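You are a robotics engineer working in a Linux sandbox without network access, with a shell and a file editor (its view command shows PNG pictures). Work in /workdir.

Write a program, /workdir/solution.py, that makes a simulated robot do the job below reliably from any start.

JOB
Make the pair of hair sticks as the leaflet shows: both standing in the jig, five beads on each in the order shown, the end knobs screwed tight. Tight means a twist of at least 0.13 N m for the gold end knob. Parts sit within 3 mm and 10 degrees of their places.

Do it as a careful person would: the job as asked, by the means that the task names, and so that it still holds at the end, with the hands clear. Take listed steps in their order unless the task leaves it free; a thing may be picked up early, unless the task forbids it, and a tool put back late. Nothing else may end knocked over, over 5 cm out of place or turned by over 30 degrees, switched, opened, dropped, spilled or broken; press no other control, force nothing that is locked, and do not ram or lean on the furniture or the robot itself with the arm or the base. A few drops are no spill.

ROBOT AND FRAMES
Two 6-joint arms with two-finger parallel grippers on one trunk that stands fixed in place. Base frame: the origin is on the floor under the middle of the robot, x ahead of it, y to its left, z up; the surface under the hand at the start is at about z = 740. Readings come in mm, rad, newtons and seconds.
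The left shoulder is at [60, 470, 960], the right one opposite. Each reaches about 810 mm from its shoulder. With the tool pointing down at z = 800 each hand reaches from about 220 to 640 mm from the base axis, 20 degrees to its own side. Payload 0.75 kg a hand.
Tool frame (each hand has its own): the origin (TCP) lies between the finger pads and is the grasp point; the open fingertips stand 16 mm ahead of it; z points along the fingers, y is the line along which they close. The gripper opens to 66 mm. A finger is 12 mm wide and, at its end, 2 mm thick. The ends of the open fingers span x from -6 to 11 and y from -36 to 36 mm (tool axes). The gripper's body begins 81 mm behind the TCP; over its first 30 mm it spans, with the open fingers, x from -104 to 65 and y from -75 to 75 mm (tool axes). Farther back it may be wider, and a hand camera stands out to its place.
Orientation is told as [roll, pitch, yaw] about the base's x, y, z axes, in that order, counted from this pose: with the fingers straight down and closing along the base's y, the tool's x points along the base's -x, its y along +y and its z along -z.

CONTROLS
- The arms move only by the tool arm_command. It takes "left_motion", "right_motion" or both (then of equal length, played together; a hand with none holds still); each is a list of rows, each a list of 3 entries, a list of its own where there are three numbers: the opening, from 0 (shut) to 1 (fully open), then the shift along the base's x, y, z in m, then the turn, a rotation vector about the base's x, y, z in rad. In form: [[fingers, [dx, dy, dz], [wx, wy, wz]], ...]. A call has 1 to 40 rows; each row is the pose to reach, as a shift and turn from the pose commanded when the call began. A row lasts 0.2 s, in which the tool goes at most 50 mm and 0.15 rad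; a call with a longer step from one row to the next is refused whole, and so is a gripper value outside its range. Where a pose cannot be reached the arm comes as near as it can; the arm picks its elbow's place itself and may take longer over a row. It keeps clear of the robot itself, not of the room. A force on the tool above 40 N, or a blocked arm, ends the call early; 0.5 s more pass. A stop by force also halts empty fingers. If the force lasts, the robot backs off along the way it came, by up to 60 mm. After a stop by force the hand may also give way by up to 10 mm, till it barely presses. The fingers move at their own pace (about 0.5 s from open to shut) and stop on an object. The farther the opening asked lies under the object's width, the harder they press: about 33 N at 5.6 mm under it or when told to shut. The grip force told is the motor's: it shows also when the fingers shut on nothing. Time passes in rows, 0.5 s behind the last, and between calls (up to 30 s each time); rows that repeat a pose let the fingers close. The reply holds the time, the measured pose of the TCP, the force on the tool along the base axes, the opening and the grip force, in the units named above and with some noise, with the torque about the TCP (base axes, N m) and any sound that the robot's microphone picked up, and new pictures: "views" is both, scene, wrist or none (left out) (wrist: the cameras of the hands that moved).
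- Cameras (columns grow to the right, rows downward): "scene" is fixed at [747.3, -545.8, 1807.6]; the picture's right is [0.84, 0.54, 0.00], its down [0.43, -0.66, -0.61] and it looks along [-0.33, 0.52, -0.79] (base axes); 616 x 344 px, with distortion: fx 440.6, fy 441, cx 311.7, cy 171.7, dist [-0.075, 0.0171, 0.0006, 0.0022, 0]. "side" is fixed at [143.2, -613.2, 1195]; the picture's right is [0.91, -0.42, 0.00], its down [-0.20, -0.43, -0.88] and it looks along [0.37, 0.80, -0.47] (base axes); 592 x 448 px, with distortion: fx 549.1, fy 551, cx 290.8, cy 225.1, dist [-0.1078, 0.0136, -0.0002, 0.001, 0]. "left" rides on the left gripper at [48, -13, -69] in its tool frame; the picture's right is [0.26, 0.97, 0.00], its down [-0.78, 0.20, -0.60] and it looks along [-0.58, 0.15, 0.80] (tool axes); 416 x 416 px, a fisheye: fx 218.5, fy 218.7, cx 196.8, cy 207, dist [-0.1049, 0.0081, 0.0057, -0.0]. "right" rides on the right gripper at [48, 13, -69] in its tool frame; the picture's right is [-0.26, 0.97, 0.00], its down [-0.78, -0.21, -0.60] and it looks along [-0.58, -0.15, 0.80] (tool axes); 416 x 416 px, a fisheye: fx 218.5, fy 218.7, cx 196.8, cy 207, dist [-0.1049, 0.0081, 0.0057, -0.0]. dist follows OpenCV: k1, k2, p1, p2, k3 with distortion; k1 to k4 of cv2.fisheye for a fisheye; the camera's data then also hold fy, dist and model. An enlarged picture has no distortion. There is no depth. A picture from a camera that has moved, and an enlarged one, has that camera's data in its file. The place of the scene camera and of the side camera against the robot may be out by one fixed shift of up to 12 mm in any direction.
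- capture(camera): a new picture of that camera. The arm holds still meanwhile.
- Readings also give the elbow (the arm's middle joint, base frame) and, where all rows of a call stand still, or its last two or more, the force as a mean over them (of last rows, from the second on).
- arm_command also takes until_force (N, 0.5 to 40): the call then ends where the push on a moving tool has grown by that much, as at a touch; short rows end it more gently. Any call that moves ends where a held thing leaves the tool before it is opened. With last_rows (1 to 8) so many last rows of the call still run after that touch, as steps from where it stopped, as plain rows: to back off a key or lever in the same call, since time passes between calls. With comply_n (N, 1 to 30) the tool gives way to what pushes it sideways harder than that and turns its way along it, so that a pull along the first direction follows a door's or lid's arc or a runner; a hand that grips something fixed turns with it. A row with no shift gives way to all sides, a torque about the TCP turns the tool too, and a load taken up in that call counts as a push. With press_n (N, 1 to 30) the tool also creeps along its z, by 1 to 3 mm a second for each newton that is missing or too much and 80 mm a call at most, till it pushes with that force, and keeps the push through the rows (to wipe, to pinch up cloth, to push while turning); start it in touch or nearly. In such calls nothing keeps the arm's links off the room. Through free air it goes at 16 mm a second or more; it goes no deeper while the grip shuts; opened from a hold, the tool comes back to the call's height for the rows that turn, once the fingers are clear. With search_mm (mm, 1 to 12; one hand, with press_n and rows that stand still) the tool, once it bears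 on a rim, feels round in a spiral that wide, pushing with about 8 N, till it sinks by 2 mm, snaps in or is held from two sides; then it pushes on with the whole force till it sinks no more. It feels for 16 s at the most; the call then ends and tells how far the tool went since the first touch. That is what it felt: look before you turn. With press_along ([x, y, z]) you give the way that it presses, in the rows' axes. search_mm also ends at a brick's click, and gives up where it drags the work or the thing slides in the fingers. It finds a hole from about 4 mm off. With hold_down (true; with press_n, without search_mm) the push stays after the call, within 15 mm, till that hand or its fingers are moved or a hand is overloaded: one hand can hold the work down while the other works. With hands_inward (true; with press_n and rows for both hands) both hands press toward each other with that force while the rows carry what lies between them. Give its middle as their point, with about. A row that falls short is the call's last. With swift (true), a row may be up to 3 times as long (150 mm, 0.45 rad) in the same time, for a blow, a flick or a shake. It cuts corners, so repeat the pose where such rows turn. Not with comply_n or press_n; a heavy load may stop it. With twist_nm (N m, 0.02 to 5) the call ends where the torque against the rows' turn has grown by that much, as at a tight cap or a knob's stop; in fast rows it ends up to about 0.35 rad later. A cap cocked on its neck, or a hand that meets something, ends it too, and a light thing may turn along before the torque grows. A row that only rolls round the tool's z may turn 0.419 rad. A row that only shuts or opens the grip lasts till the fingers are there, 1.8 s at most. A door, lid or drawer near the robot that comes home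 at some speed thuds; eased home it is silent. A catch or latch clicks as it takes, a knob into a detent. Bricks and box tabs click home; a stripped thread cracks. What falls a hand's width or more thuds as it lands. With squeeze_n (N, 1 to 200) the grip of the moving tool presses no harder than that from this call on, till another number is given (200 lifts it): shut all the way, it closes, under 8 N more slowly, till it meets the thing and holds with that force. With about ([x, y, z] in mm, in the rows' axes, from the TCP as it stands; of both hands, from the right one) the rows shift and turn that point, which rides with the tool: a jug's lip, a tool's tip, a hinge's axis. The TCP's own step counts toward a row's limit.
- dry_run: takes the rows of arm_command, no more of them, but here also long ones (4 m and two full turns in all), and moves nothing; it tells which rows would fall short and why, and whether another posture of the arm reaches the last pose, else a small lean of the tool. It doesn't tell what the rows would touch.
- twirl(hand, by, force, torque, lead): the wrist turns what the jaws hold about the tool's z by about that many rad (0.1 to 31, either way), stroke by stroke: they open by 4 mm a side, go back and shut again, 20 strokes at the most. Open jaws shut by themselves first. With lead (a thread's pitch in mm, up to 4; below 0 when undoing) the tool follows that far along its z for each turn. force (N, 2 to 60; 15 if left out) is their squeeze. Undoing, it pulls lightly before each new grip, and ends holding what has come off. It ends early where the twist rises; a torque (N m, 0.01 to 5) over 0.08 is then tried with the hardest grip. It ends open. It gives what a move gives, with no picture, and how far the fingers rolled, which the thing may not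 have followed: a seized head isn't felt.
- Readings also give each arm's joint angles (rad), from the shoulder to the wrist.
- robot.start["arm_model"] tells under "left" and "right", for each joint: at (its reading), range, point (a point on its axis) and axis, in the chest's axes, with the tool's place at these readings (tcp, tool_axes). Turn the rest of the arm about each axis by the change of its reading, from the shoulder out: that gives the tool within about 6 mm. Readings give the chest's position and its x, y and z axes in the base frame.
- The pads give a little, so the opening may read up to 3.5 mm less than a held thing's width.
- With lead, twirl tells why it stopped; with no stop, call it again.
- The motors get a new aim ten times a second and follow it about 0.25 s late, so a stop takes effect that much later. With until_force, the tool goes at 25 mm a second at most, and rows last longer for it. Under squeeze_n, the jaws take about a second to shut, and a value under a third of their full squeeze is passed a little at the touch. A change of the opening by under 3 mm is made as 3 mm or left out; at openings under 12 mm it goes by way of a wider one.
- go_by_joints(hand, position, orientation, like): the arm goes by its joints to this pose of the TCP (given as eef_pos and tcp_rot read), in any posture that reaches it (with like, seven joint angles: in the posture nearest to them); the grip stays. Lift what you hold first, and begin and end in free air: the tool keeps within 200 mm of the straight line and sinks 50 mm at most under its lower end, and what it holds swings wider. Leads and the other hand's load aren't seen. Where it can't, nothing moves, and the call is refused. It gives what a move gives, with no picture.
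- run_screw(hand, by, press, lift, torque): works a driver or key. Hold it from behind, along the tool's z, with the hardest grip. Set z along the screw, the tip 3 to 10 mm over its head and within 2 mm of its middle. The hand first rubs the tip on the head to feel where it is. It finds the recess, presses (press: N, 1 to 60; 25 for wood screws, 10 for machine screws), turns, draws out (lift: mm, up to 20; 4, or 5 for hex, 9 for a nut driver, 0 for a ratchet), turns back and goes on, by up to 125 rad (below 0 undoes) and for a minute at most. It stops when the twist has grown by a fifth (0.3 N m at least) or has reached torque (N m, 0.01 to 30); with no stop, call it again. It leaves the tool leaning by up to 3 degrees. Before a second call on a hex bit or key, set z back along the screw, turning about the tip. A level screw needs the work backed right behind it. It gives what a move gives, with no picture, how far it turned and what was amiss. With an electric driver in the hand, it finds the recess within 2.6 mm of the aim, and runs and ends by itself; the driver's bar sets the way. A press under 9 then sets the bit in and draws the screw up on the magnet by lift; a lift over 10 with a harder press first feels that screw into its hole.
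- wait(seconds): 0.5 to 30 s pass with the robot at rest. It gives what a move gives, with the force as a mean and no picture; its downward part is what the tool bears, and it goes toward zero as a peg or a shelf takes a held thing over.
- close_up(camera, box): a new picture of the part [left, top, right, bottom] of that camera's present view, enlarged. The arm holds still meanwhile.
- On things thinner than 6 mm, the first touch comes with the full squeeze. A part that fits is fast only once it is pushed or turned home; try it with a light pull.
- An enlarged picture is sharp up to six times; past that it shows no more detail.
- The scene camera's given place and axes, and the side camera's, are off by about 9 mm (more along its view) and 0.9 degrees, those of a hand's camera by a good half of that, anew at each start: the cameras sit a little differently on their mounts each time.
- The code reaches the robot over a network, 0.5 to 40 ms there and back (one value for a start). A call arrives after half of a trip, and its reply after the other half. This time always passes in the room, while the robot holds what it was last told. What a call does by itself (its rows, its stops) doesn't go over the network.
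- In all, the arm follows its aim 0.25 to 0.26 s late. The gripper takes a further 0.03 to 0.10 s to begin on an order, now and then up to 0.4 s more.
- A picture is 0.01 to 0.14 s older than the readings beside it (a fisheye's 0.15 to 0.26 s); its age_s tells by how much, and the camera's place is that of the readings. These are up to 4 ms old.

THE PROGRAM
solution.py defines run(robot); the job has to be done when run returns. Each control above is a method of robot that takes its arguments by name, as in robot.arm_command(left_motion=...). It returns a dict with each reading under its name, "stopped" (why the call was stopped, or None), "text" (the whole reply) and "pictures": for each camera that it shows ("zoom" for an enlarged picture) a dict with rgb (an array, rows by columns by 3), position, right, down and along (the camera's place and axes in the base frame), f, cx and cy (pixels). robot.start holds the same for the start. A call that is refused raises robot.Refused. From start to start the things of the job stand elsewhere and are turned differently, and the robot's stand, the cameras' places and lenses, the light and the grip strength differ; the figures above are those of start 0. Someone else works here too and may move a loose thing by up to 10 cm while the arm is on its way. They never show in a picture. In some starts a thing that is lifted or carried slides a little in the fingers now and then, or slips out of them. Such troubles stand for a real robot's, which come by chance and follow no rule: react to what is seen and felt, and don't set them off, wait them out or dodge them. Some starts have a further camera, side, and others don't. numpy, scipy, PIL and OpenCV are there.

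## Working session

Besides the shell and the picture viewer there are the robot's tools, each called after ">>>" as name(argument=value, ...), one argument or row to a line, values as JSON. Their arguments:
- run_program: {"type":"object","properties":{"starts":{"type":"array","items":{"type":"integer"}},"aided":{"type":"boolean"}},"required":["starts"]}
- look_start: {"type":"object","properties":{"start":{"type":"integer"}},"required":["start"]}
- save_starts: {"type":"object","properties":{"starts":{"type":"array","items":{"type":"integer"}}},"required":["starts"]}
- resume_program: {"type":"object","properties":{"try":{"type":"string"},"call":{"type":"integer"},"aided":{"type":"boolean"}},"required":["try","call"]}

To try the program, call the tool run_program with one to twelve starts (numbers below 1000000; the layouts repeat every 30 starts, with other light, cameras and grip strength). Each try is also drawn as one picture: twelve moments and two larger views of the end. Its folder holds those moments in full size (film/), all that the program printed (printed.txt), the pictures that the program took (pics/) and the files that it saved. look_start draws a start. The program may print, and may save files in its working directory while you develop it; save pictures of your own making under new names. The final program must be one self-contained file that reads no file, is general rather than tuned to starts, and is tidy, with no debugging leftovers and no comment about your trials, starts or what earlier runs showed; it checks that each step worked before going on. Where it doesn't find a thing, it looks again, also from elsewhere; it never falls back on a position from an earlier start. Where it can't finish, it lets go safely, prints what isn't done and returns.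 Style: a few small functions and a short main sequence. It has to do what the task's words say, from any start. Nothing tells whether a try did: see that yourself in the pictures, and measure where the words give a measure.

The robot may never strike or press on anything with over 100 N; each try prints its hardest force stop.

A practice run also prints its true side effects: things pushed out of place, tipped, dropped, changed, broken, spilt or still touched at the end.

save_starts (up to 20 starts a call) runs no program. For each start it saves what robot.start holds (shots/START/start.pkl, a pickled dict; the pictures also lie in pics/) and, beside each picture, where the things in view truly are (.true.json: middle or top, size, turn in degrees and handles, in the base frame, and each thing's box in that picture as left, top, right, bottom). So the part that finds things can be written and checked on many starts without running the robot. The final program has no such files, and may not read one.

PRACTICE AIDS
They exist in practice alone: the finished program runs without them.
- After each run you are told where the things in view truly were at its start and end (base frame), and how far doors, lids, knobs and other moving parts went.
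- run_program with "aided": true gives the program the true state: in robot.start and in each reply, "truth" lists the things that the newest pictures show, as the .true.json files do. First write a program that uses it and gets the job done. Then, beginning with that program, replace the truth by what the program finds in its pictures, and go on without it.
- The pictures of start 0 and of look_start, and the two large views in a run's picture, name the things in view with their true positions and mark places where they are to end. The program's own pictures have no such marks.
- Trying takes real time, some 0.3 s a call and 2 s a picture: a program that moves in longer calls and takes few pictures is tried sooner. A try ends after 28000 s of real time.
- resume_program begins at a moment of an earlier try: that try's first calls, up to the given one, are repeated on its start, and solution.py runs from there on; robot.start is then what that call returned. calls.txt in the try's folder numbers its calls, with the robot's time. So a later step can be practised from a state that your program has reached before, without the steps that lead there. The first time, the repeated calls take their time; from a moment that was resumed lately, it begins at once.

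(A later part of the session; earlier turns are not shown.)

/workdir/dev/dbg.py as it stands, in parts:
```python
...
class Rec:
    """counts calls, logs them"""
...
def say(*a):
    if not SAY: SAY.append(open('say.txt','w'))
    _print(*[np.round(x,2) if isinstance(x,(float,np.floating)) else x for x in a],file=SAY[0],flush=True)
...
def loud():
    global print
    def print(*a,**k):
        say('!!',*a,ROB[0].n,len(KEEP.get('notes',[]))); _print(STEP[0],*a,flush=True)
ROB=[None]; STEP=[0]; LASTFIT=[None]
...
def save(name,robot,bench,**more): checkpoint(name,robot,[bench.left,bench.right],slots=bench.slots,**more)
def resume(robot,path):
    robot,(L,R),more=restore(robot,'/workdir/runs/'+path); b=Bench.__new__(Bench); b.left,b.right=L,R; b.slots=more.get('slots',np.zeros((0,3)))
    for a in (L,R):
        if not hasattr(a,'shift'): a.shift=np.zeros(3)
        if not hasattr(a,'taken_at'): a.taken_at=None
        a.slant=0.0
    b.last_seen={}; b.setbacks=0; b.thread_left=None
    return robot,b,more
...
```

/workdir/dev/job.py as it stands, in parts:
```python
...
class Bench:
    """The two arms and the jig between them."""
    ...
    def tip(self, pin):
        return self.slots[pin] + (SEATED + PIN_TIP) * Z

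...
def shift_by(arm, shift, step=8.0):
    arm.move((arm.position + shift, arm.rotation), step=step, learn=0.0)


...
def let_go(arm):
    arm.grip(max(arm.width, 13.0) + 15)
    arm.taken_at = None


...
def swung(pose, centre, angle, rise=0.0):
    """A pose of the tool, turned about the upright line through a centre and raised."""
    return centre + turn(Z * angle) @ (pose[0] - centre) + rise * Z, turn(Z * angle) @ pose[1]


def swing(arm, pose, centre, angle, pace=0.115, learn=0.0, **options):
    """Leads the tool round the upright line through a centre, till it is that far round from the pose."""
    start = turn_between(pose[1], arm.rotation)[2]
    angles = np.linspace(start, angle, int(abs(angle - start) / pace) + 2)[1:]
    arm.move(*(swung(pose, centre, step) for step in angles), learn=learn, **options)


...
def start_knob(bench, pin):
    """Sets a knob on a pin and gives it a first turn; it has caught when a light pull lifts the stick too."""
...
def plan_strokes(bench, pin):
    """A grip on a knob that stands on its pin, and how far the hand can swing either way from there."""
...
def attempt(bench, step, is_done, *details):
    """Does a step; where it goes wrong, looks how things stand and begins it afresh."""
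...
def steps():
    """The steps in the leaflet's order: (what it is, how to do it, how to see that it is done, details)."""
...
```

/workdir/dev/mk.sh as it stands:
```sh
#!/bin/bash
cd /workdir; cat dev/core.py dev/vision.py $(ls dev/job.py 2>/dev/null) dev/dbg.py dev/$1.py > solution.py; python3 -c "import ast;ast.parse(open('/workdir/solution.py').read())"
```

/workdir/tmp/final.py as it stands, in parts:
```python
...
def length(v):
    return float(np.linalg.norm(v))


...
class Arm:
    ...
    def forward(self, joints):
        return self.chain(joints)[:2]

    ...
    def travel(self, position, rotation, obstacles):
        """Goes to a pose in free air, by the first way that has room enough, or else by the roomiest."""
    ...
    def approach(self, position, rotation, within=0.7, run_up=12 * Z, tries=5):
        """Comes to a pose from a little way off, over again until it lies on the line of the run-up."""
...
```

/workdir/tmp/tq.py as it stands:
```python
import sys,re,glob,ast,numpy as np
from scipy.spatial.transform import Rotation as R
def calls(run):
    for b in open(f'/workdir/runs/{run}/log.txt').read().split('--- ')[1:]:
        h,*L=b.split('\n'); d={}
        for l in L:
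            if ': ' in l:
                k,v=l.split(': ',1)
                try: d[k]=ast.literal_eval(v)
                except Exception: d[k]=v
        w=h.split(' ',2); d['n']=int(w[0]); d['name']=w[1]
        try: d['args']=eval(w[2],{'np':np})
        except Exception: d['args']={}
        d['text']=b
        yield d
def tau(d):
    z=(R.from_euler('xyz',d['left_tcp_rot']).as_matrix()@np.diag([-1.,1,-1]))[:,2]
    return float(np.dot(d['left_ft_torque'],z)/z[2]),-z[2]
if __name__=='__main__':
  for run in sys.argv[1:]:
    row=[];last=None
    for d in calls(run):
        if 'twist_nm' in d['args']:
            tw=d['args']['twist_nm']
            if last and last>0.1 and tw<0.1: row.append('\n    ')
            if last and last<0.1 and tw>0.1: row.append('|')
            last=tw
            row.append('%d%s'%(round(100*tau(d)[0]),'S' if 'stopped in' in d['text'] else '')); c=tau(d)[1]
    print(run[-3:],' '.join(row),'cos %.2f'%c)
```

```bash
cd /workdir; for r in runs/068_*; do grep -h "^stairs" $r/say.txt | sed "s/^stairs/${r: -3}/"; done; echo; for r in runs/068_*; do echo -n "${r: -3} "; grep -h "^final" $r/say.txt | grep "knob\|purple\|stick" | sed 's/final \(.\)[a-z ]*/\1/; s/\.0//g; s/, [0-9]*\]//' | tr '\n' ' '; echo; done; for r in 188 198; do awk '/^=== 2 /,/^=== 3 /' runs/068_start$r/say.txt | cut -c1-150; done
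```

```text
181 0 65.0 -33/33:15 -33/33:38 14/14:23 14/14:14 20/19:9 21/21:0 23/24:0 26/27:0 33/33:0 33/33:0
181 1 -83.0 -34/33:0 -33/33:0 15/16:-1 16/15:0 19/20:0 20/20:0 24/23:0 25/26:0 33/33:-1 32/33:-1
182 0 -146.0 -33/33:1 -33/33:1 15/15:1 15/14:1 19/19:1 20/18:1 21/20:1 26/26:1 33/33:1 33/33:1
182 1 -52.0 -33/32:15 -33/33:37 14/14:24 14/14:16 19/20:3 19/20:0 23/24:0 26/27:0 33/33:0 34/33:0
187 0 61.0 -33/33:15 -33/33:37 14/14:22 16/16:11 19/19:9 22/21:7 22/22:6 24/23:5 33/32:0 33/33:-1
187 1 6.0 -33/33:9 -33/33:31 15/15:19 14/14:7 19/18:3 22/22:0 22/22:0 24/24:0 33/32:0 33/33:1
188 0 -131.0 -33/33:0 -33/33:1 14/14:0 14/15:0 19/19:0 22/19:0 23/23:1 22/23:0 33/33:-1 33/33:0
188 1 50.0 -33/33:10 -33/33:33 15/15:23 15/16:11 20/20:4 20/20:0 22/22:0 26/26:0 34/32:0 33/33:0
190 0 45.0 -34/33:7 -33/33:29 15/15:21 14/15:11 19/20:-1 22/21:-1 22/22:-1 26/25:-1 33/33:-1 32/33:-1
190 1 -123.0 -32/33:1 -33/33:1 14/15:0 16/16:1 19/18:0 19/20:0 22/24:0 25/26:0 33/33:0 33/26:0
191 0 48.0 -32/34:6 -33/33:28 15/14:20 14/14:11 19/20:3 20/20:0 22/23:-1 22/22:0 33/33:0 33/33:-1
191 1 -135.0 -33/33:0 -33/33:1 15/14:0 15/14:1 19/19:0 21/20:0 22/21:0 25/25:1 34/33:0 33/33:0
195 0 -123.0 -33/33:1 -33/33:1 14/14:1 16/16:1 19/19:1 19/19:1 24/24:1 26/26:1 33/32:0 33/33:0
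195 1 76.0 -33/33:15 -33/33:38 14/14:23 15/15:11 19/18:8 21/21:8 24/23:0 22/20:0 33/33:0 34/33:0
196 0 -119.0 -34/33:14 -32/33:35 15/15:21 15/14:12 20/19:11 20/20:7 23/22:-1 22/21:0 32/33:-1 33/33:-1
196 1 -134.0 -34/33:0 -33/33:0 14/13:0 15/14:0 20/20:0 22/21:-1 22/21:0 27/26:0 33/33:0 33/33:0
198 0 53.0 -33/33:8 -33/33:26 15/15:20 15/15:11 20/20:4 20/20:1 23/23:0 26/26:-1 33/33:-1 33/33:-1
198 1 -119.0 -33/34:0 -33/33:0 15/15:0 15/15:0 20/20:0 20/21:0 23/23:0 26/27:0 33/33:-1 33/33:-2
199 0 -146.0 -33/33:12 -33/33:36 17/16:19 14/14:12 19/19:8 20/20:8 22/22:7 26/25:6 33/33:0 33/34:0
199 1 -155.0 -33/32:0 -33/33:-1 15/15:0 14/14:0 20/20:0 19/20:0 24/23:0 25/25:0 33/33:-1 33/33:-1
202 0 -148.0 -33/33:0 -33/34:0 16/16:0 13/16:0 20/19:0 19/20:0 23/22:0 25/24:0 33/33:0 33/33:0
202 1 32.0 -33/33:17 -32/32:39 16/15:21 14/14:14 19/19:12 22/21:9 20/20:9 25/25:0 33/33:0 34/33:0
203 0 -129.0 -33/33:0 -33/33:1 15/15:0 15/16:0 19/19:0 21/21:0 23/23:1 22/22:1 34/33:0 33/33:0
203 1 76.0 -33/33:11 -33/33:33 15/15:20 14/14:10 20/19:9 20/20:5 21/20:-1 23/22:-1 33/33:0 32/33:-1

181 b[522, 120 0 p[523, 40 1 b[522, 40 1 p[523, 120 0 g[523, 40 1 g[523, 120 0 
182 b[422, 40 0 p[423, 40 0 b[422, 120 0 p[423, 120 0 g[422, 120 0 g[422, 40 0 
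187 b[423, 40 1 p[424, 40 1 b[422, 120 0 p[424, 120 0 g[423, 120 0 g[424, 40 1 
188 b[372, 90 0 p[372, 90 0 b[372, 170 0 p[373, 170 0 g[373, 170 0 g[372, 90 0 
190 b[422, 40 0 p[423, 40 0 b[422, 120 0 p[421, 121 0 g[423, 40 0 g[421, 120 0 
191 b[422, 40 0 p[423, 40 0 b[423, 120 1 p[424, 121 1 g[423, 40 0 g[424, 121 1 
195 b[522, 120 0 p[522, 120 0 b[522, 40 0 p[522, 40 0 g[521, 120 0 g[521, 40 0 
196 b[423, 120 1 p[424, 40 1 b[422, 40 1 p[424, 120 1 g[424, 40 1 g[424, 120 1 
198 b[473, 170 1 p[472, 90 0 b[472, 90 0 p[474, 170 1 g[472, 90 0 g[474, 170 1 
199 b[372, 140 0 p[372, 140 0 b[373, 220 1 p[373, 220 1 g[372, 139 0 g[374, 220 1 
202 b[472, 120 0 p[473, 119 0 b[472, 40 0 p[472, 40 0 g[473, 120 0 g[472, 40 0 
203 b[522, 120 0 p[522, 40 0 b[522, 40 0 p[522, 120 0 g[522, 120 0 g[523, 40 0 
=== 2 standing the right stick in the jig 149.5 80 8
slot [373.66  92.87 818.07] [ 0.56  0.2  -0.91]
stick [287.84 331.58 762.52] [ 0.   -1.    0.01] 0.05 3
stick [287.86 329.51 762.85] [ 0.   -1.    0.01] 0.06 3
stick [287.24 329.91 797.09] [ 0.01 -1.    0.01] 0.0 2
in hand [-26.05   0.92 -10.2 ] [-0.9   0.   -0.44]
stick [372.3   92.54 968.17] [-0.   -0.01  1.  ] 0.0 2
in hand [-26.     0.9  -10.13] [-0.9   0.   -0.44]
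stick [373.34  94.17 947.48] [ 0. -0.  1.] 0.0 2
in hand [-26.12   0.94 -10.22] [-0.9   0.   -0.44]
ease [0. 0. 0.] [ 1.89 -3.12 11.1 ] [-0.7  0.8  5.3] 9.7
ease [ 1.3  -0.01  0.  ] [ 1.72 -1.25 11.03] [0.3 0.8 5.8] 9.7
ease [-1.3   0.01  0.  ] [ 2.05 -2.51 10.76] [0.5 1.  5.5] 9.7
ease [0.01 1.3  0.  ] [ 3.07 -1.95 10.06] [0.2 1.3 5.2] 9.7
ease [-0.01 -1.3  -0.  ] [ 2.14 -1.51  9.85] [1.1 2.9 5.4] 9.7
ease [ 2.6  -0.01  0.  ] [ 1.46 -0.99  9.43] [1.5 3.1 5.2] 9.9
ease [-2.6   0.01  0.  ] [ 2.25 -1.14  8.51] [1.7 2.6 5.2] 9.9
!! Trying again: it does not go in. 148 22
put [ 1.53 -0.55 -0.66] [-1.3  1.9  6.8]
slot [372.49  92.38 818.96] [-0.61 -0.29 -0.02]
stick [287.23 331.1  762.68] [-0.01 -1.    0.01] 0.22 3
stick [287.49 328.84 762.7 ] [-0.01 -1.    0.01] 0.09 3
stick [288.17 328.52 796.94] [-0. -1.  0.] 0.0 2
in hand [-25.82   0.65 -10.48] [-0.9   0.   -0.44]
stick [372.27  91.47 968.38] [ 0. -0.  1.] 0.0 2
in hand [-25.93   1.21 -10.51] [-0.9   0.   -0.43]
stick [373.15  91.1  949.69] [-0.01 -0.    1.  ] 0.0 2
in hand [-25.83   0.94 -10.48] [-0.9   0.   -0.44]
ease [0. 0. 0.] [ 0.08 -0.05  1.36] [-0.2  0.2 -0.9] 9.7
down [ -0.    -0.28 -67.72] [ 0.9 -1.  -0.8]
in slot [ 0.43 -0.52 -0.98] 0.92
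=== 3 standing the left stick in the jig 441.3 203 37
=== 2 standing the right stick in the jig 149.7 80 8
slot [475.96  91.21 819.12] [-0.18  1.09 -0.04]
stick [391.49 329.04 763.57] [ 0.01 -1.    0.01] 0.1 3
stick [391.39 327.92 763.58] [ 0.   -1.    0.01] 0.03 3
stick [392.1  327.17 796.83] [ 0.01 -1.    0.01] 0.0 2
in hand [-26.18   0.61 -10.34] [-0.9  -0.01 -0.44]
stick [477.1   92.61 970.64] [ 0. -0.  1.] 0.0 2
in hand [-26.36   0.8  -10.39] [-0.9  -0.   -0.43]
stick [474.31  92.15 948.59] [-0. -0.  1.] 0.0 2
in hand [-26.34   0.8  -10.38] [-0.9  -0.01 -0.43]
ease [ 0.  0. -0.] [ 1.38 -1.75 11.11] [-0.5  2.8  4.7] 9.7
ease [ 1.3   0.01 -0.  ] [ 0.93 -0.79 10.93] [0.5 1.6 3.8] 9.7
ease [-1.3  -0.01  0.  ] [ 1.46 -0.69 11.1 ] [-0.1  2.2  4.9] 9.7
ease [-0.01  1.3  -0.01] [ 2.1  -1.34 10.66] [ 1.1 -1.5  4.3] 9.7
ease [ 0.01 -1.3   0.01] [ 2.05 -1.26 10.44] [0.8 1.3 4. ] 9.7
ease [ 2.6   0.01 -0.  ] [ 1.5  -0.6   9.84] [-0.7  1.7  3.7] 9.7
ease [-2.6  -0.01  0.  ] [ 2.3  -0.31  9.51] [0.1 1.1 3.3] 9.7
!! Trying again: it does not go in. 144 22
put [ 0.83 -0.69 -0.43] [-1.4  1.3  4.2]
slot [477.06  91.08 818.64] [ 0.91  0.97 -0.51]
stick [439.59 329.14 763.8 ] [ 0.   -1.    0.01] 0.09 3
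stick [439.31 328.01 763.55] [ 0.   -1.    0.01] 0.07 3
stick [439.45 328.02 795.91] [ 0.01 -1.   -0.01] 0.0 2
in hand [-26.37   0.67 -10.53] [-0.9   0.   -0.43]
stick [476.98  90.37 969.69] [ 0.01 -0.    1.  ] 0.0 2
in hand [-26.41   1.19 -10.3 ] [-0.91  0.   -0.42]
stick [476.24  91.04 948.31] [-0.  0.  1.] 0.0 2
in hand [-26.56   0.76 -10.75] [-0.9  -0.   -0.43]
ease [0. 0. 0.] [ 1.79 -1.23 12.07] [-2.   3.   5.2] 9.7
ease [ 1.3  -0.01  0.  ] [ 2.33 -1.92 12.05] [-2.5  3.6  5.5] 9.7
ease [-1.3   0.01 -0.  ] [ 0.21  0.39 -0.06] [-0.5  1.3  0.1] 9.7
down [ -0.06  -0.99 -66.34] [-2.8 -0.2  0.9]
in slot [-0.26  1.36  1.29] 0.93
=== 3 standing the left stick in the jig 490.4 225 37
```

```bash
cd /workdir; ls runs/068_start181/pics | tail -3; ls runs/068_start181; python3 - <<'E'
import sys; sys.path.insert(0,'tmp')
from tq import *
for run in ('068_start181','068_start182','068_start188','068_start190','068_start191','068_start187','068_start198'):
    cur=None; out={}; starts={}
    for l in open(f'runs/{run}/say.txt'):
        w=l.split()
        if l.startswith('==='): cur=int(w[1]); starts[cur]=int(w[-2])
        if l.startswith('stroke') and float(w[1])<0.1: out.setdefault(cur,[]).append((float(w[2])-float(w[3]),float(w[4]),w[5]=='True'))
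        if l.startswith('seen end knob'): out.setdefault(('at',cur),l[14:40])
    C=list(calls(run))
    for k in (14,15):
        g=[d for d in C if d['n']>starts[k] and d.get('left_grasp_force',0)>20][0]
        c=np.cumsum([x[0] for x in out[k]])
        print(run[-3:],k,out['at',k],'pick rot',g['left_tcp_rot'],' '.join('%.1f:%d%s'%(a,100*x[1],'S' if x[2] else '') for a,x in list(zip(c,out[k]))[-6:]))
E
```

```text
855_zoom.png
856_zoom.json
856_zoom.png
K.pks
calls.txt
ck_0.pkl
ck_1.pkl
ck_10.pkl
ck_11.pkl
ck_12.pkl
ck_13.pkl
ck_14.pkl
ck_15.pkl
ck_2.pkl
ck_3.pkl
ck_4.pkl
ck_5.pkl
ck_6.pkl
ck_7.pkl
ck_8.pkl
ck_9.pkl
film
film.png
log.txt
pics
printed.txt
say.txt
solution.py
181 14 [595.84 323.25 757.86] 0.0 pick rot [0.059, -0.593, 1.197] 36.0:-6 36.7:0 37.4:-7 38.1:8 38.2:6S 38.4:9S
181 15 [595.07 268.19 755.86] 0.0 pick rot [0.026, -0.78, -1.609] 35.2:2 35.9:1 36.6:2 37.3:13 37.6:5S 37.8:4S
182 14 [494.86 276.32 759.62] 0.0 pick rot [-0.014, -0.615, -1.29] 35.9:1 36.6:0 37.3:2 38.0:11 38.1:5S 38.2:3S
182 15 [492.83 343.78 759.03] 0.0 pick rot [-0.011, -0.292, -0.248] 33.6:3 35.5:4 36.2:2 36.9:0 37.5:2S 38.0:10S
188 14 [441.43 328.82 756.55] 0.0 pick rot [-0.021, -0.618, -1.471] 33.6:-2 35.5:-1 36.2:2 36.9:3 37.2:3S 37.3:5S
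188 15 [446.19 376.94 756.  ] 0.0 pick rot [-0.014, -0.565, 1.639] 33.6:-3 35.5:3 36.2:6 36.9:1 37.5:4S 38.0:5S
190 14 [487.49 332.2  757.08] 0.0 pick rot [-0.005, -0.625, 1.417] 35.2:1 35.9:5 36.6:-1 37.3:6 37.8:3S 38.3:4S
190 15 [497.98 278.59 756.54] 0.0 pick rot [0.031, -0.569, -1.696] 33.6:-2 35.5:-2 36.2:-3 36.9:-1 37.4:5S 37.6:4S
191 14 [494.05 319.54 758.69] 0.0 pick rot [-0.037, -0.649, 1.461] 35.2:-2 35.9:1 36.6:0 37.3:9 37.6:8S 37.8:5S
191 15 [492.47 274.12 758.22] 0.0 pick rot [-0.007, -0.572, -1.373] 35.5:4 36.2:-2 36.9:0 37.6:14 38.2:1S 38.4:4S
187 14 [491.24 302.6  757.55] 0.0 pick rot [-0.026, -0.263, 1.194] 35.5:2 36.2:0 36.9:-5 37.6:10 37.7:11S 37.9:11S
187 15 [494.11 334.3  755.72] 0.0 pick rot [-0.002, -0.704, 1.845] 33.6:4 35.5:7 36.2:1 36.9:4 37.6:13S 37.8:4S
198 14 [540.16 378.39 757.46] 0.0 pick rot [-0.009, -0.608, 1.337] 37.3:5 38.0:8 38.2:6S 38.9:17 39.0:5S 39.1:-1S
198 15 [543.68 320.64 758.14] 0.0 pick rot [-0.026, -0.604, -1.476] 33.6:4 35.5:9 36.2:2 36.9:4 37.2:6S 37.3:4S
```

```bash
cd /workdir; python3 - <<'E'
import sys,glob; sys.path.insert(0,'tmp')
from tq import *
for f in sorted(glob.glob('runs/068_*')):
    run=f[5:]
    cur=None; out={}; starts={}; st={}; first={}
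    for l in open(f'runs/{run}/say.txt'):
        w=l.split()
        if l.startswith('==='): cur=int(w[1]); starts[cur]=int(w[-2])
        if l.startswith('stroke'): out.setdefault(cur,[]).append((float(w[2])-float(w[3]),float(w[4]),w[5]=='True',float(w[1])))
        if l.startswith('stairs'): st[14+int(w[1])]=(w[2],w[4].split(':')[1])
    C=list(calls(run))
    for k in (14,15):
        g=[d for d in C if d['n']>starts[k] and d.get('left_grasp_force',0)>20][0]
        T=[x[1] for x in out[k] if x[3]>0.1]
        und=[d for d in C if d['args'].get('twist_nm')==0.6][(k-14)*10:(k-14)*10+10]
        print(run[-3:],k-14,'rel',st[k][0],'undo',st[k][1],'pick',g['left_tcp_rot'][1:],'tight',len(T),np.round(np.mean(T),2),'stairs tq',' '.join('%d/%.1f'%(100*tau(d)[0],d['left_gripper_width']) for d in und[:2]+und[-2:]))
E
```

```text
181 0 rel 65.0 undo 38 pick [-0.593, 1.197] tight 4 0.18 stairs tq -5/14.8 -8/14.8 18/14.8 10/14.8
181 1 rel -83.0 undo 0 pick [-0.78, -1.609] tight 5 0.14 stairs tq -3/14.8 -8/14.8 16/14.8 14/14.8
182 0 rel -146.0 undo 1 pick [-0.615, -1.29] tight 12 0.11 stairs tq -12/14.8 -12/14.8 12/14.8 13/14.8
182 1 rel -52.0 undo 37 pick [-0.292, -0.248] tight 6 0.15 stairs tq -10/14.8 -1/14.8 19/14.8 16/14.8
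187 0 rel 61.0 undo 37 pick [-0.263, 1.194] tight 4 0.14 stairs tq -10/14.8 0/14.8 14/14.8 12/14.8
187 1 rel 6.0 undo 31 pick [-0.704, 1.845] tight 12 0.12 stairs tq -10/14.8 -2/14.8 15/14.8 16/14.8
188 0 rel -131.0 undo 1 pick [-0.618, -1.471] tight 4 0.19 stairs tq -10/14.7 -18/14.5 18/14.7 19/14.7
188 1 rel 50.0 undo 33 pick [-0.565, 1.639] tight 5 0.16 stairs tq -7/14.7 1/14.7 10/14.7 15/14.7
190 0 rel 45.0 undo 29 pick [-0.625, 1.417] tight 5 0.17 stairs tq -11/14.9 -4/14.9 16/14.9 17/14.9
190 1 rel -123.0 undo 1 pick [-0.569, -1.696] tight 4 0.18 stairs tq -10/14.9 -9/14.9 13/14.9 2/0.0
191 0 rel 48.0 undo 28 pick [-0.649, 1.461] tight 6 0.15 stairs tq -13/14.8 -8/14.8 10/14.8 17/14.8
191 1 rel -135.0 undo 1 pick [-0.572, -1.373] tight 4 0.16 stairs tq -12/14.6 -19/14.6 17/14.6 14/14.6
195 0 rel -123.0 undo 1 pick [-0.607, -1.56] tight 5 0.17 stairs tq -13/14.6 -21/14.6 9/14.6 13/14.6
195 1 rel 76.0 undo 38 pick [-0.292, 1.222] tight 12 0.11 stairs tq -12/14.6 -2/14.6 5/15.0 7/15.0
196 0 rel -119.0 undo 35 pick [-0.335, -1.218] tight 12 0.11 stairs tq -11/14.8 -8/15.0 15/15.0 15/14.6
196 1 rel -134.0 undo 0 pick [-0.614, -1.3] tight 4 0.16 stairs tq -23/14.6 -18/14.6 18/14.6 10/14.6
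198 0 rel 53.0 undo 26 pick [-0.608, 1.337] tight 7 0.14 stairs tq -14/14.8 -2/14.8 14/14.8 18/14.8
198 1 rel -119.0 undo 0 pick [-0.604, -1.476] tight 4 0.18 stairs tq -12/14.6 -11/14.6 15/14.8 17/14.8
199 0 rel -146.0 undo 36 pick [-0.298, -0.021] tight 12 0.13 stairs tq -16/14.7 -4/15.0 14/14.7 11/14.7
199 1 rel -155.0 undo -1 pick [-0.627, -1.07] tight 4 0.2 stairs tq -6/14.7 -3/14.7 22/14.7 18/14.7
202 0 rel -148.0 undo 0 pick [-0.463, -1.267] tight 12 0.09 stairs tq -19/14.9 -20/14.9 10/14.7 9/14.7
202 1 rel 32.0 undo 39 pick [-0.564, 1.833] tight 12 0.1 stairs tq -9/14.7 -4/14.7 9/14.9 8/14.9
203 0 rel -129.0 undo 1 pick [-0.66, -1.471] tight 4 0.22 stairs tq -13/14.6 -14/14.6 14/14.6 18/14.6
203 1 rel 76.0 undo 33 pick [-0.527, 1.291] tight 8 0.12 stairs tq -8/14.6 -4/14.8 17/14.8 8/14.8
```

```bash
cd /workdir; cat > dev/e41.py <<'E'
def yaw(arm,tip,label=''):
    r=arm.robot.capture(camera='left'); T=r['truth']; out={}
    for t in T:
        if length((np.array(t['centre'])-tip)[:2])<12: out[t['name']]=t
    k=out.get('gold end knob',{}).get('yaw',np.nan); s=out.get('brown hair stick',{}).get('yaw',np.nan)
    say('   YAW',label,k,s,'rel',(k-s+180)%360-180,'purple',out.get('purple drum bead',{}).get('yaw'),{a:b for a,b in out.get('gold end knob',{}).items() if a in('centre','tilt','foot_top_z')})
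    return out
def turn_by(arm,g,tip,a0,a1,sq,pace=0.04):
    swing(arm,g,tip,a0,learn=0.4)
    if length(arm.position-swung(g,tip,a0)[0])>2: arm.approach(*swung(g,tip,a0))
    arm.grip(0,squeeze_n=sq); arm.grip(0); f=arm.reply['left_grasp_force']
    swing(arm,g,tip,a1,pace,twist_nm=0.6); z=arm.forward(arm.joints)[1][:,2]; t=arm.reply['left_ft_torque']@z/z[2]
    w=arm.width; let_go(arm); yaw(arm,tip,'sq %.0f w %.1f %+.1f tq %.2f'%(f,w,a1-a0,t))
def main(robot):
    robot,bench,_=resume(robot,'064_start170/ck_15.pkl'); ROB[0]=robot
    arm=bench.left; pin=1; tip=bench.tip(pin)
    grip,reach=plan_strokes(bench,pin); arm.opening=30.
    arm.travel(grip[0]+35*Z,grip[1],bench.obstacles); arm.approach(*grip); say(yaw(arm,tip,'start')['gold end knob'])
    for sq in (16,20,24,200,200,200,200): turn_by(arm,grip,tip,-0.2,0.2,sq)
    for sq in (10,10,10,10,15,15,20,20,25,25,200,200): turn_by(arm,grip,tip,0.25,-0.25,sq)
E
dev/mk.sh e41
```

```text
(no output)
```

>>> resume_program(
  try="064_start170",
  call=971,
  aided=true,
)

```text
start 170: the program ran to its end; ended at 2590 s after 122 calls; force stops 0; side effects: none; picture: runs/069_start170/film.png
truly, at the start (base frame, mm): brown hair stick middle [388.0, 402.0, 764.0], turned 0.0 degrees; gold spacer bead middle [424.0, -48.0, 748.0], turned -87.0 degrees; pink barrel bead middle [369.0, 41.0, 751.0], turned -87.0 degrees; white pearl bead middle [476.0, -91.0, 752.0], turned -87.0 degrees; teal faceted bead middle [421.0, -2.0, 751.0], turned -87.0 degrees; purple drum bead middle [376.0, -97.0, 749.0], turned -87.0 degrees; brown hair stick middle [436.0, 402.0, 764.0], turned 0.0 degrees; gold spacer bead middle [468.0, 47.0, 748.0], turned -87.0 degrees; pink barrel bead middle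 [426.0, -94.0, 751.0], turned -87.0 degrees; white pearl bead middle [371.0, -5.0, 752.0], turned -87.0 degrees; teal faceted bead middle [374.0, -51.0, 751.0], turned -87.0 degrees; purple drum bead middle [471.0, 1.0, 749.0], turned -87.0 degrees; gold end knob middle [548.0, 424.0, 757.0], turned -87.0 degrees; gold end knob middle [542.0, 367.0, 757.0], turned 139.0 degrees; orange barrel bead middle [419.0, 44.0, 751.0], turned -87.0 degrees; bead tray middle [422.0, -25.0, 744.0], turned -87.0 degrees
truly, at the end (base frame, mm): brown hair stick middle [472.0, 220.0, 841.0], turned 87.0 degrees; gold spacer bead middle [472.0, 220.0, 871.0], turned -41.0 degrees; pink barrel bead middle [472.0, 220.0, 883.0], turned -77.0 degrees; white pearl bead middle [474.0, 140.0, 898.0], turned -68.0 degrees; teal faceted bead middle [474.0, 140.0, 913.0], turned -84.0 degrees; purple drum bead middle [474.0, 140.0, 925.0], turned -91.0 degrees; brown hair stick middle [473.0, 140.0, 841.0], turned 90.0 degrees; gold spacer bead middle [474.0, 140.0, 871.0], turned -163.0 degrees; pink barrel bead middle [474.0, 140.0, 883.0], turned -84.0 degrees; white pearl bead middle [472.0, 220.0, 898.0], turned -70.0 degrees; teal faceted bead middle [472.0, 220.0, 913.0], turned -72.0 degrees; purple drum bead middle [472.0, 221.0, 925.0], turned -74.0 degrees; gold end knob middle [474.0, 140.0, 941.0], turned 136.0 degrees; gold end knob middle [472.0, 220.0, 941.0], turned 160.0 degrees; leaflet middle [665.0, 68.0, 873.0], turned -86.0 degrees; orange barrel bead middle [419.0, 44.0, 751.0], turned -87.0 degrees
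```

```bash
cd /workdir; cat runs/069_start170/say.txt | cut -c1-220; grep -ih "sound\|heard\|click\|crack\|microph" runs/06[489]_*/log.txt | cut -c1-150 | sort | uniq -c | sort -rn | head
```

```text
   YAW start 163.0 90.0 rel 73.0 purple -53.0 {'centre': [472.0, 220.0, 941.0], 'tilt': 0, 'foot_top_z': [932.0, 949.0]}
{'name': 'gold end knob', 'centre': [472.0, 220.0, 941.0], 'size': [16.0, 16.0, 18.0], 'yaw': 163.0, 'tilt': 0, 'foot_top_z': [932.0, 949.0]}
   YAW sq 14 w 15.3 +0.4 tq -0.10 167.0 94.0 rel 73.0 purple -49.0 {'centre': [472.0, 221.0, 941.0], 'tilt': 0, 'foot_top_z': [932.0, 949.0]}
   YAW sq 19 w 15.0 +0.4 tq -0.06 167.0 94.0 rel 73.0 purple -50.0 {'centre': [472.0, 221.0, 941.0], 'tilt': 0, 'foot_top_z': [932.0, 949.0]}
   YAW sq 20 w 15.0 +0.4 tq -0.06 165.0 92.0 rel 73.0 purple -48.0 {'centre': [472.0, 220.0, 941.0], 'tilt': 0, 'foot_top_z': [932.0, 949.0]}
   YAW sq 33 w 15.0 +0.4 tq -0.10 167.0 94.0 rel 73.0 purple -46.0 {'centre': [472.0, 221.0, 941.0], 'tilt': 0, 'foot_top_z': [932.0, 949.0]}
   YAW sq 33 w 15.0 +0.4 tq -0.14 167.0 94.0 rel 73.0 purple -42.0 {'centre': [472.0, 221.0, 941.0], 'tilt': 0, 'foot_top_z': [932.0, 949.0]}
   YAW sq 33 w 15.0 +0.4 tq -0.15 167.0 94.0 rel 73.0 purple -43.0 {'centre': [472.0, 221.0, 941.0], 'tilt': 0, 'foot_top_z': [932.0, 949.0]}
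   YAW sq 32 w 15.0 +0.4 tq -0.15 167.0 94.0 rel 73.0 purple -46.0 {'centre': [472.0, 221.0, 941.0], 'tilt': 0, 'foot_top_z': [932.0, 949.0]}
   YAW sq 9 w 15.6 -0.5 tq 0.05 159.0 86.0 rel 73.0 purple -55.0 {'centre': [472.0, 221.0, 941.0], 'tilt': 1, 'foot_top_z': [932.0, 949.0]}
   YAW sq 8 w 15.6 -0.5 tq 0.07 159.0 86.0 rel 73.0 purple -55.0 {'centre': [472.0, 221.0, 941.0], 'tilt': 0, 'foot_top_z': [932.0, 949.0]}
   YAW sq 8 w 15.6 -0.5 tq 0.04 160.0 87.0 rel 73.0 purple -56.0 {'centre': [472.0, 220.0, 941.0], 'tilt': 0, 'foot_top_z': [932.0, 949.0]}
   YAW sq 10 w 15.3 -0.5 tq 0.07 159.0 86.0 rel 73.0 purple -58.0 {'centre': [472.0, 221.0, 941.0], 'tilt': 0, 'foot_top_z': [932.0, 949.0]}
   YAW sq 13 w 15.3 -0.5 tq 0.06 159.0 86.0 rel 73.0 purple -58.0 {'centre': [472.0, 221.0, 941.0], 'tilt': 0, 'foot_top_z': [932.0, 949.0]}
   YAW sq 12 w 15.3 -0.5 tq 0.01 159.0 86.0 rel 73.0 purple -60.0 {'centre': [472.0, 221.0, 941.0], 'tilt': 0, 'foot_top_z': [932.0, 949.0]}
   YAW sq 20 w 15.0 -0.5 tq 0.12 159.0 86.0 rel 73.0 purple -59.0 {'centre': [472.0, 220.0, 941.0], 'tilt': 0, 'foot_top_z': [932.0, 949.0]}
   YAW sq 19 w 15.3 -0.5 tq 0.09 159.0 86.0 rel 73.0 purple -62.0 {'centre': [472.0, 220.0, 941.0], 'tilt': 0, 'foot_top_z': [932.0, 949.0]}
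   YAW sq 23 w 15.0 -0.5 tq 0.16 159.0 86.0 rel 73.0 purple -64.0 {'centre': [472.0, 220.0, 941.0], 'tilt': 0, 'foot_top_z': [932.0, 949.0]}
   YAW sq 23 w 15.0 -0.5 tq 0.09 160.0 87.0 rel 73.0 purple -68.0 {'centre': [472.0, 220.0, 941.0], 'tilt': 0, 'foot_top_z': [932.0, 949.0]}
   YAW sq 34 w 15.0 -0.5 tq 0.18 159.0 86.0 rel 73.0 purple -71.0 {'centre': [472.0, 220.0, 941.0], 'tilt': 0, 'foot_top_z': [932.0, 949.0]}
   YAW sq 33 w 15.0 -0.5 tq 0.19 160.0 87.0 rel 73.0 purple -74.0 {'centre': [472.0, 220.0, 941.0], 'tilt': 0, 'foot_top_z': [932.0, 949.0]}
cpu 1.84
```

```bash
cd /workdir; cat > dev/e42.py <<'E'
def yaw(arm,tip):
    T=arm.robot.capture(camera='left')['truth']; out={}
    for t in T:
        if length((np.array(t['centre'])-tip)[:2])<12: out[t['name']]=t
    k=out.get('gold end knob',{}).get('yaw',np.nan); s=out.get('brown hair stick',{}).get('yaw',np.nan)
    return (k-s+180)%360-180
def turn_by(arm,g,tip,a0,a1,sq,pace=0.05):
    swing(arm,g,tip,a0,learn=0.4)
    if length(arm.position-swung(g,tip,a0)[0])>2: arm.approach(*swung(g,tip,a0))
    arm.grip(0,squeeze_n=sq); arm.grip(0); f=arm.reply['left_grasp_force']
    swing(arm,g,tip,a1,pace,twist_nm=0.6); z=arm.forward(arm.joints)[1][:,2]; t=arm.reply['left_ft_torque']@z/z[2]
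    let_go(arm); return f,t,yaw(arm,tip)
def knob_over_bead(arm,held): return 0.0
def study(bench,pin):
    arm=bench.left
    start_knob(bench,pin); tip=bench.tip(pin)
    grip,reach=plan_strokes(bench,pin); arm.opening=30.
    arm.travel(grip[0]+35*Z,grip[1],bench.obstacles); arm.approach(*grip)
    last=[yaw(arm,tip)]; total=[0.]; say('caught at',last[0])
    def go(sq,ang,pace=0.05):
        f,t,r=turn_by(arm,grip,tip,ang/2,-ang/2,sq,pace)
        d=(last[0]-r+90)%360-90; total[0]+=d; last[0]=r
        say('STEP',pin,'sq %.0f ang %.1f tq %.2f rel %.0f moved %.0f total %.0f'%(f,ang,t,r,d,total[0])); return d
    while total[0]<1990:
        if not go(200,min(2*reach,np.radians(2000-total[0])),0.115)>3: break
    still=0
    for _ in range(14):
        still+=go(9,0.5)<2
        if still==2: break
    for sq in (13,16,19): go(sq,0.4)
    go(200,-0.3); go(19,0.5)
    for sq in (22,25): go(sq,0.4)
    go(200,-0.3); go(25,0.5)
    for sq in (200,200,200): go(sq,0.4)
    go(200,-0.3); go(200,0.5); go(200,0.4)
    shift_by(arm,40*Z)
def main(robot):
    robot=Rec(robot); bench=Bench(robot); ROB[0]=robot; loud()
    for i,(name,*step) in enumerate(steps()):
        if i<4: say('===',i,robot.n); attempt(bench,*step)
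    save('3',robot,bench)
    for pin in (0,1):
        say('===',14+pin,robot.n); attempt(bench,study,None,pin); save(str(14+pin),robot,bench)
E
dev/mk.sh e42
```

```text
(no output)
```

>>> run_program(
  starts=[182,191,202],
  aided=true,
)

```text
start 182: the program ran to its end; ended at 1665 s after 797 calls; force stops 0; side effects: none; picture: runs/070_start182/film.png
truly, at the start (base frame, mm): brown hair stick middle [338.0, 302.0, 764.0], turned 0.0 degrees; gold spacer bead middle [391.0, -170.0, 748.0], turned -82.0 degrees; pink barrel bead middle [328.0, -86.0, 751.0], turned -82.0 degrees; white pearl bead middle [447.0, -208.0, 752.0], turned -82.0 degrees; teal faceted bead middle [384.0, -124.0, 751.0], turned -82.0 degrees; purple drum bead middle [348.0, -222.0, 749.0], turned -82.0 degrees; brown hair stick middle [386.0, 302.0, 764.0], turned 0.0 degrees; gold spacer bead middle [427.0, -71.0, 748.0], turned -82.0 degrees; pink barrel bead middle [397.0, -215.0, 751.0], turned -82.0 degrees; white pearl bead middle [335.0, -131.0, 752.0], turned -82.0 degrees; teal faceted bead middle [341.0, -177.0, 751.0], turned -82.0 degrees; purple drum bead middle [434.0, -117.0, 749.0], turned -82.0 degrees; gold end knob middle [493.0, 346.0, 757.0], turned 69.0 degrees; gold end knob middle [495.0, 277.0, 757.0], turned -92.0 degrees; orange barrel bead middle [377.0, -79.0, 751.0], turned -82.0 degrees; bead tray middle [387.0, -147.0, 744.0], turned -82.0 degrees
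truly, at the end (base frame, mm): brown hair stick middle [422.0, 40.0, 841.0], turned 86.0 degrees; gold spacer bead middle [391.0, -170.0, 748.0], turned -82.0 degrees; pink barrel bead middle [328.0, -86.0, 751.0], turned -82.0 degrees; white pearl bead middle [447.0, -208.0, 752.0], turned -82.0 degrees; teal faceted bead middle [384.0, -124.0, 751.0], turned -82.0 degrees; purple drum bead middle [348.0, -222.0, 749.0], turned -82.0 degrees; brown hair stick middle [422.0, 120.0, 841.0], turned 86.0 degrees; gold spacer bead middle [427.0, -71.0, 748.0], turned -82.0 degrees; pink barrel bead middle [397.0, -215.0, 751.0], turned -82.0 degrees; white pearl bead middle [335.0, -131.0, 752.0], turned -82.0 degrees; teal faceted bead middle [341.0, -177.0, 751.0], turned -82.0 degrees; purple drum bead middle [434.0, -117.0, 749.0], turned -82.0 degrees; gold end knob middle [422.0, 120.0, 941.0], turned 37.0 degrees; gold end knob middle [422.0, 41.0, 941.0], turned -43.0 degrees; orange barrel bead middle [377.0, -79.0, 751.0], turned -82.0 degrees; bead tray middle [387.0, -147.0, 744.0], turned -82.0 degrees

start 191: the program ran to its end; ended at 1470 s after 705 calls; force stops 0; side effects: none; picture: runs/070_start191/film.png
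truly, at the start (base frame, mm): brown hair stick middle [338.0, 302.0, 764.0], turned 0.0 degrees; gold spacer bead middle [339.0, -158.0, 748.0], turned -102.0 degrees; pink barrel bead middle [309.0, -57.0, 751.0], turned -102.0 degrees; white pearl bead middle [378.0, -213.0, 752.0], turned -102.0 degrees; teal faceted bead middle [349.0, -113.0, 751.0], turned -102.0 degrees; purple drum bead middle [280.0, -192.0, 749.0], turned -102.0 degrees; brown hair stick middle [386.0, 302.0, 764.0], turned 0.0 degrees; gold spacer bead middle [407.0, -78.0, 748.0], turned -102.0 degrees; pink barrel bead middle [329.0, -203.0, 751.0], turned -102.0 degrees; white pearl bead middle [300.0, -102.0, 752.0], turned -102.0 degrees; teal faceted bead middle [290.0, -147.0, 751.0], turned -102.0 degrees; purple drum bead middle [398.0, -123.0, 749.0], turned -102.0 degrees; gold end knob middle [493.0, 322.0, 757.0], turned -88.0 degrees; gold end knob middle [492.0, 276.0, 757.0], turned -90.0 degrees; orange barrel bead middle [358.0, -68.0, 751.0], turned -102.0 degrees; bead tray middle [344.0, -135.0, 744.0], turned -102.0 degrees
truly, at the end (base frame, mm): brown hair stick middle [422.0, 120.0, 841.0], turned 86.0 degrees; gold spacer bead middle [339.0, -158.0, 748.0], turned -102.0 degrees; pink barrel bead middle [309.0, -57.0, 751.0], turned -102.0 degrees; white pearl bead middle [378.0, -213.0, 752.0], turned -102.0 degrees; teal faceted bead middle [349.0, -113.0, 751.0], turned -102.0 degrees; purple drum bead middle [280.0, -192.0, 749.0], turned -102.0 degrees; brown hair stick middle [419.0, 18.0, 843.0], turned 85.0 degrees; gold spacer bead middle [407.0, -78.0, 748.0], turned -102.0 degrees; pink barrel bead middle [329.0, -203.0, 751.0], turned -102.0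 degrees; white pearl bead middle [300.0, -102.0, 752.0], turned -102.0 degrees; teal faceted bead middle [290.0, -147.0, 751.0], turned -102.0 degrees; purple drum bead middle [398.0, -123.0, 749.0], turned -102.0 degrees; gold end knob middle [422.0, 120.0, 941.0], turned 139.0 degrees; orange barrel bead middle [358.0, -68.0, 751.0], turned -102.0 degrees; bead tray middle [344.0, -135.0, 744.0], turned -102.0 degrees; green faceted bead middle [388.0, -168.0, 751.0], turned -102.0 degrees

start 202: the program ran to its end; ended at 1635 s after 803 calls; force stops 0; side effects: none; picture: runs/070_start202/film.png
truly, at the start (base frame, mm): brown hair stick middle [388.0, 302.0, 764.0], turned 0.0 degrees; gold spacer bead middle [415.0, -175.0, 748.0], turned -109.0 degrees; pink barrel bead middle [397.0, -71.0, 751.0], turned -109.0 degrees; white pearl bead middle [447.0, -234.0, 752.0], turned -109.0 degrees; teal faceted bead middle [430.0, -131.0, 751.0], turned -109.0 degrees; purple drum bead middle [352.0, -202.0, 749.0], turned -109.0 degrees; brown hair stick middle [436.0, 302.0, 764.0], turned 0.0 degrees; gold spacer bead middle [492.0, -104.0, 748.0], turned -109.0 degrees; pink barrel bead middle [400.0, -218.0, 751.0], turned -109.0 degrees; white pearl bead middle [382.0, -115.0, 752.0], turned -109.0 degrees; teal faceted bead middle [367.0, -158.0, 751.0], turned -109.0 degrees; purple drum bead middle [477.0, -148.0, 749.0], turned -109.0 degrees; gold end knob middle [542.0, 333.0, 757.0], turned -94.0 degrees; gold end knob middle [539.0, 277.0, 757.0], turned -93.0 degrees; orange barrel bead middle [445.0, -88.0, 751.0], turned -109.0 degrees; bead tray middle [422.0, -153.0, 744.0], turned -109.0 degrees
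truly, at the end (base frame, mm): brown hair stick middle [472.0, 120.0, 841.0], turned 86.0 degrees; gold spacer bead middle [415.0, -175.0, 748.0], turned -109.0 degrees; pink barrel bead middle [397.0, -71.0, 751.0], turned -109.0 degrees; white pearl bead middle [447.0, -234.0, 752.0], turned -109.0 degrees; teal faceted bead middle [430.0, -131.0, 751.0], turned -109.0 degrees; purple drum bead middle [352.0, -202.0, 749.0], turned -109.0 degrees; brown hair stick middle [472.0, 40.0, 841.0], turned 86.0 degrees; gold spacer bead middle [492.0, -104.0, 748.0], turned -109.0 degrees; pink barrel bead middle [400.0, -218.0, 751.0], turned -109.0 degrees; white pearl bead middle [382.0, -115.0, 752.0], turned -109.0 degrees; teal faceted bead middle [367.0, -158.0, 751.0], turned -109.0 degrees; purple drum bead middle [477.0, -148.0, 749.0], turned -109.0 degrees; gold end knob middle [472.0, 41.0, 941.0], turned -128.0 degrees; gold end knob middle [472.0, 121.0, 941.0], turned -50.0 degrees; orange barrel bead middle [445.0, -88.0, 751.0], turned -109.0 degrees; bead tray middle [422.0, -153.0, 744.0], turned -109.0 degrees
```

```bash
cd /workdir; for r in runs/070_*; do echo $r; python3 - $r <<'E'
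import sys
row=[]
for l in open(sys.argv[1]+'/say.txt'):
    w=l.split()
    if l.startswith('=== 1') or l.startswith('caught') or l.startswith('!!'): row.append('\n'+l.strip())
    if l.startswith('seen end'): row.append(' '.join(w[3:6]))
    if l.startswith('STEP') and float(w[-1])>1980: row.append('%s%s:%s(%s)'%('-' if float(w[5])<0 else '',w[3],w[-1],w[7][-2:]))
print(' '.join(row))
E
done
```

```text
runs/070_start182

=== 1 59 
=== 14 175 [495.12 276.45 758.41] [495.74 276.81 758.39] 
caught at 175.0 33:2000(01) 8:2026(00) 8:2053(03) 8:2081(02) 9:2090(08) 9:2091(02) 9:2091(04) 13:2092(02) 16:2094(02) 19:2096(00) -32:2084(07) 20:2092(01) 20:2096(05) 21:2097(07) -33:2084(00) 20:2092(00) 33:2103(16) 33:2104(16) 33:2104(21) -33:2104(05) 33:2104(15) 33:2104(18) 
=== 15 521 [492.7 343.51 758.81] [492.88 343.51 758.66] 
caught at -93.0 34:1999(01) 9:2027(02) 7:2055(01) 9:2086(04) 9:2098(06) 9:2098(00) 9:2099(05) 12:2100(00) 15:2103(07) 19:2115(00) -34:2104(07) 20:2108(01) 22:2117(08) 22:2116(10) -33:2108(02) 24:2116(02) 33:2116(11) 34:2116(13) 33:2116(07) -32:2104(08) 33:2116(03) 33:2116(16)
runs/070_start191

=== 1 59 
=== 14 189 [493.75 272.99 754.94] [493.93 274.63 757.63] 
caught at nan 
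=== 15 440 [493.79 319.71 759.09] [493.79 316.78 757.18] 
caught at 10.0 33:1999(01) 8:2026(04) 9:2054(00) 7:2081(00) 9:2097(02) 9:2098(01) 9:2098(01) 11:2102(02) 14:2105(00) 20:2110(09) -33:2099(05) 19:2109(09) 22:2116(06) 23:2116(09) -33:2111(16) 22:2116(03) 33:2116(13) 33:2116(18) 33:2116(16) -33:2112(11) 33:2116(17) 33:2117(14)
runs/070_start202

=== 1 59 
=== 14 181 [535.8 336.96 758.92] [535.71 336.84 758.87] 
caught at 104.0 33:1998(04) 8:2025(07) 8:2054(01) 9:2081(03) 9:2102(01) 9:2102(07) 8:2103(03) 11:2106(04) 15:2111(05) 19:2116(14) -33:2109(13) 19:2118(07) 22:2119(04) 22:2118(12) -32:2108(02) 23:2118(13) 33:2119(16) 33:2118(16) 32:2118(14) -33:2109(10) 33:2119(16) 33:2118(17) 
=== 15 537 [533.32 281.32 758.41] [534.64 280.17 756.87] 
caught at 167.0 33:1995(01) 9:2021(06) 9:2049(01) 8:2078(03) 8:2092(05) 9:2092(04) 9:2092(04) 12:2094(12) 16:2096(06) 19:2098(10) -33:2090(01) 19:2098(06) 19:2098(09) 23:2099(20) -33:2090(00) 21:2099(08) 34:2102(14) 33:2102(11) 33:2102(11) -32:2095(05) 32:2103(18) 33:2103(17)
```

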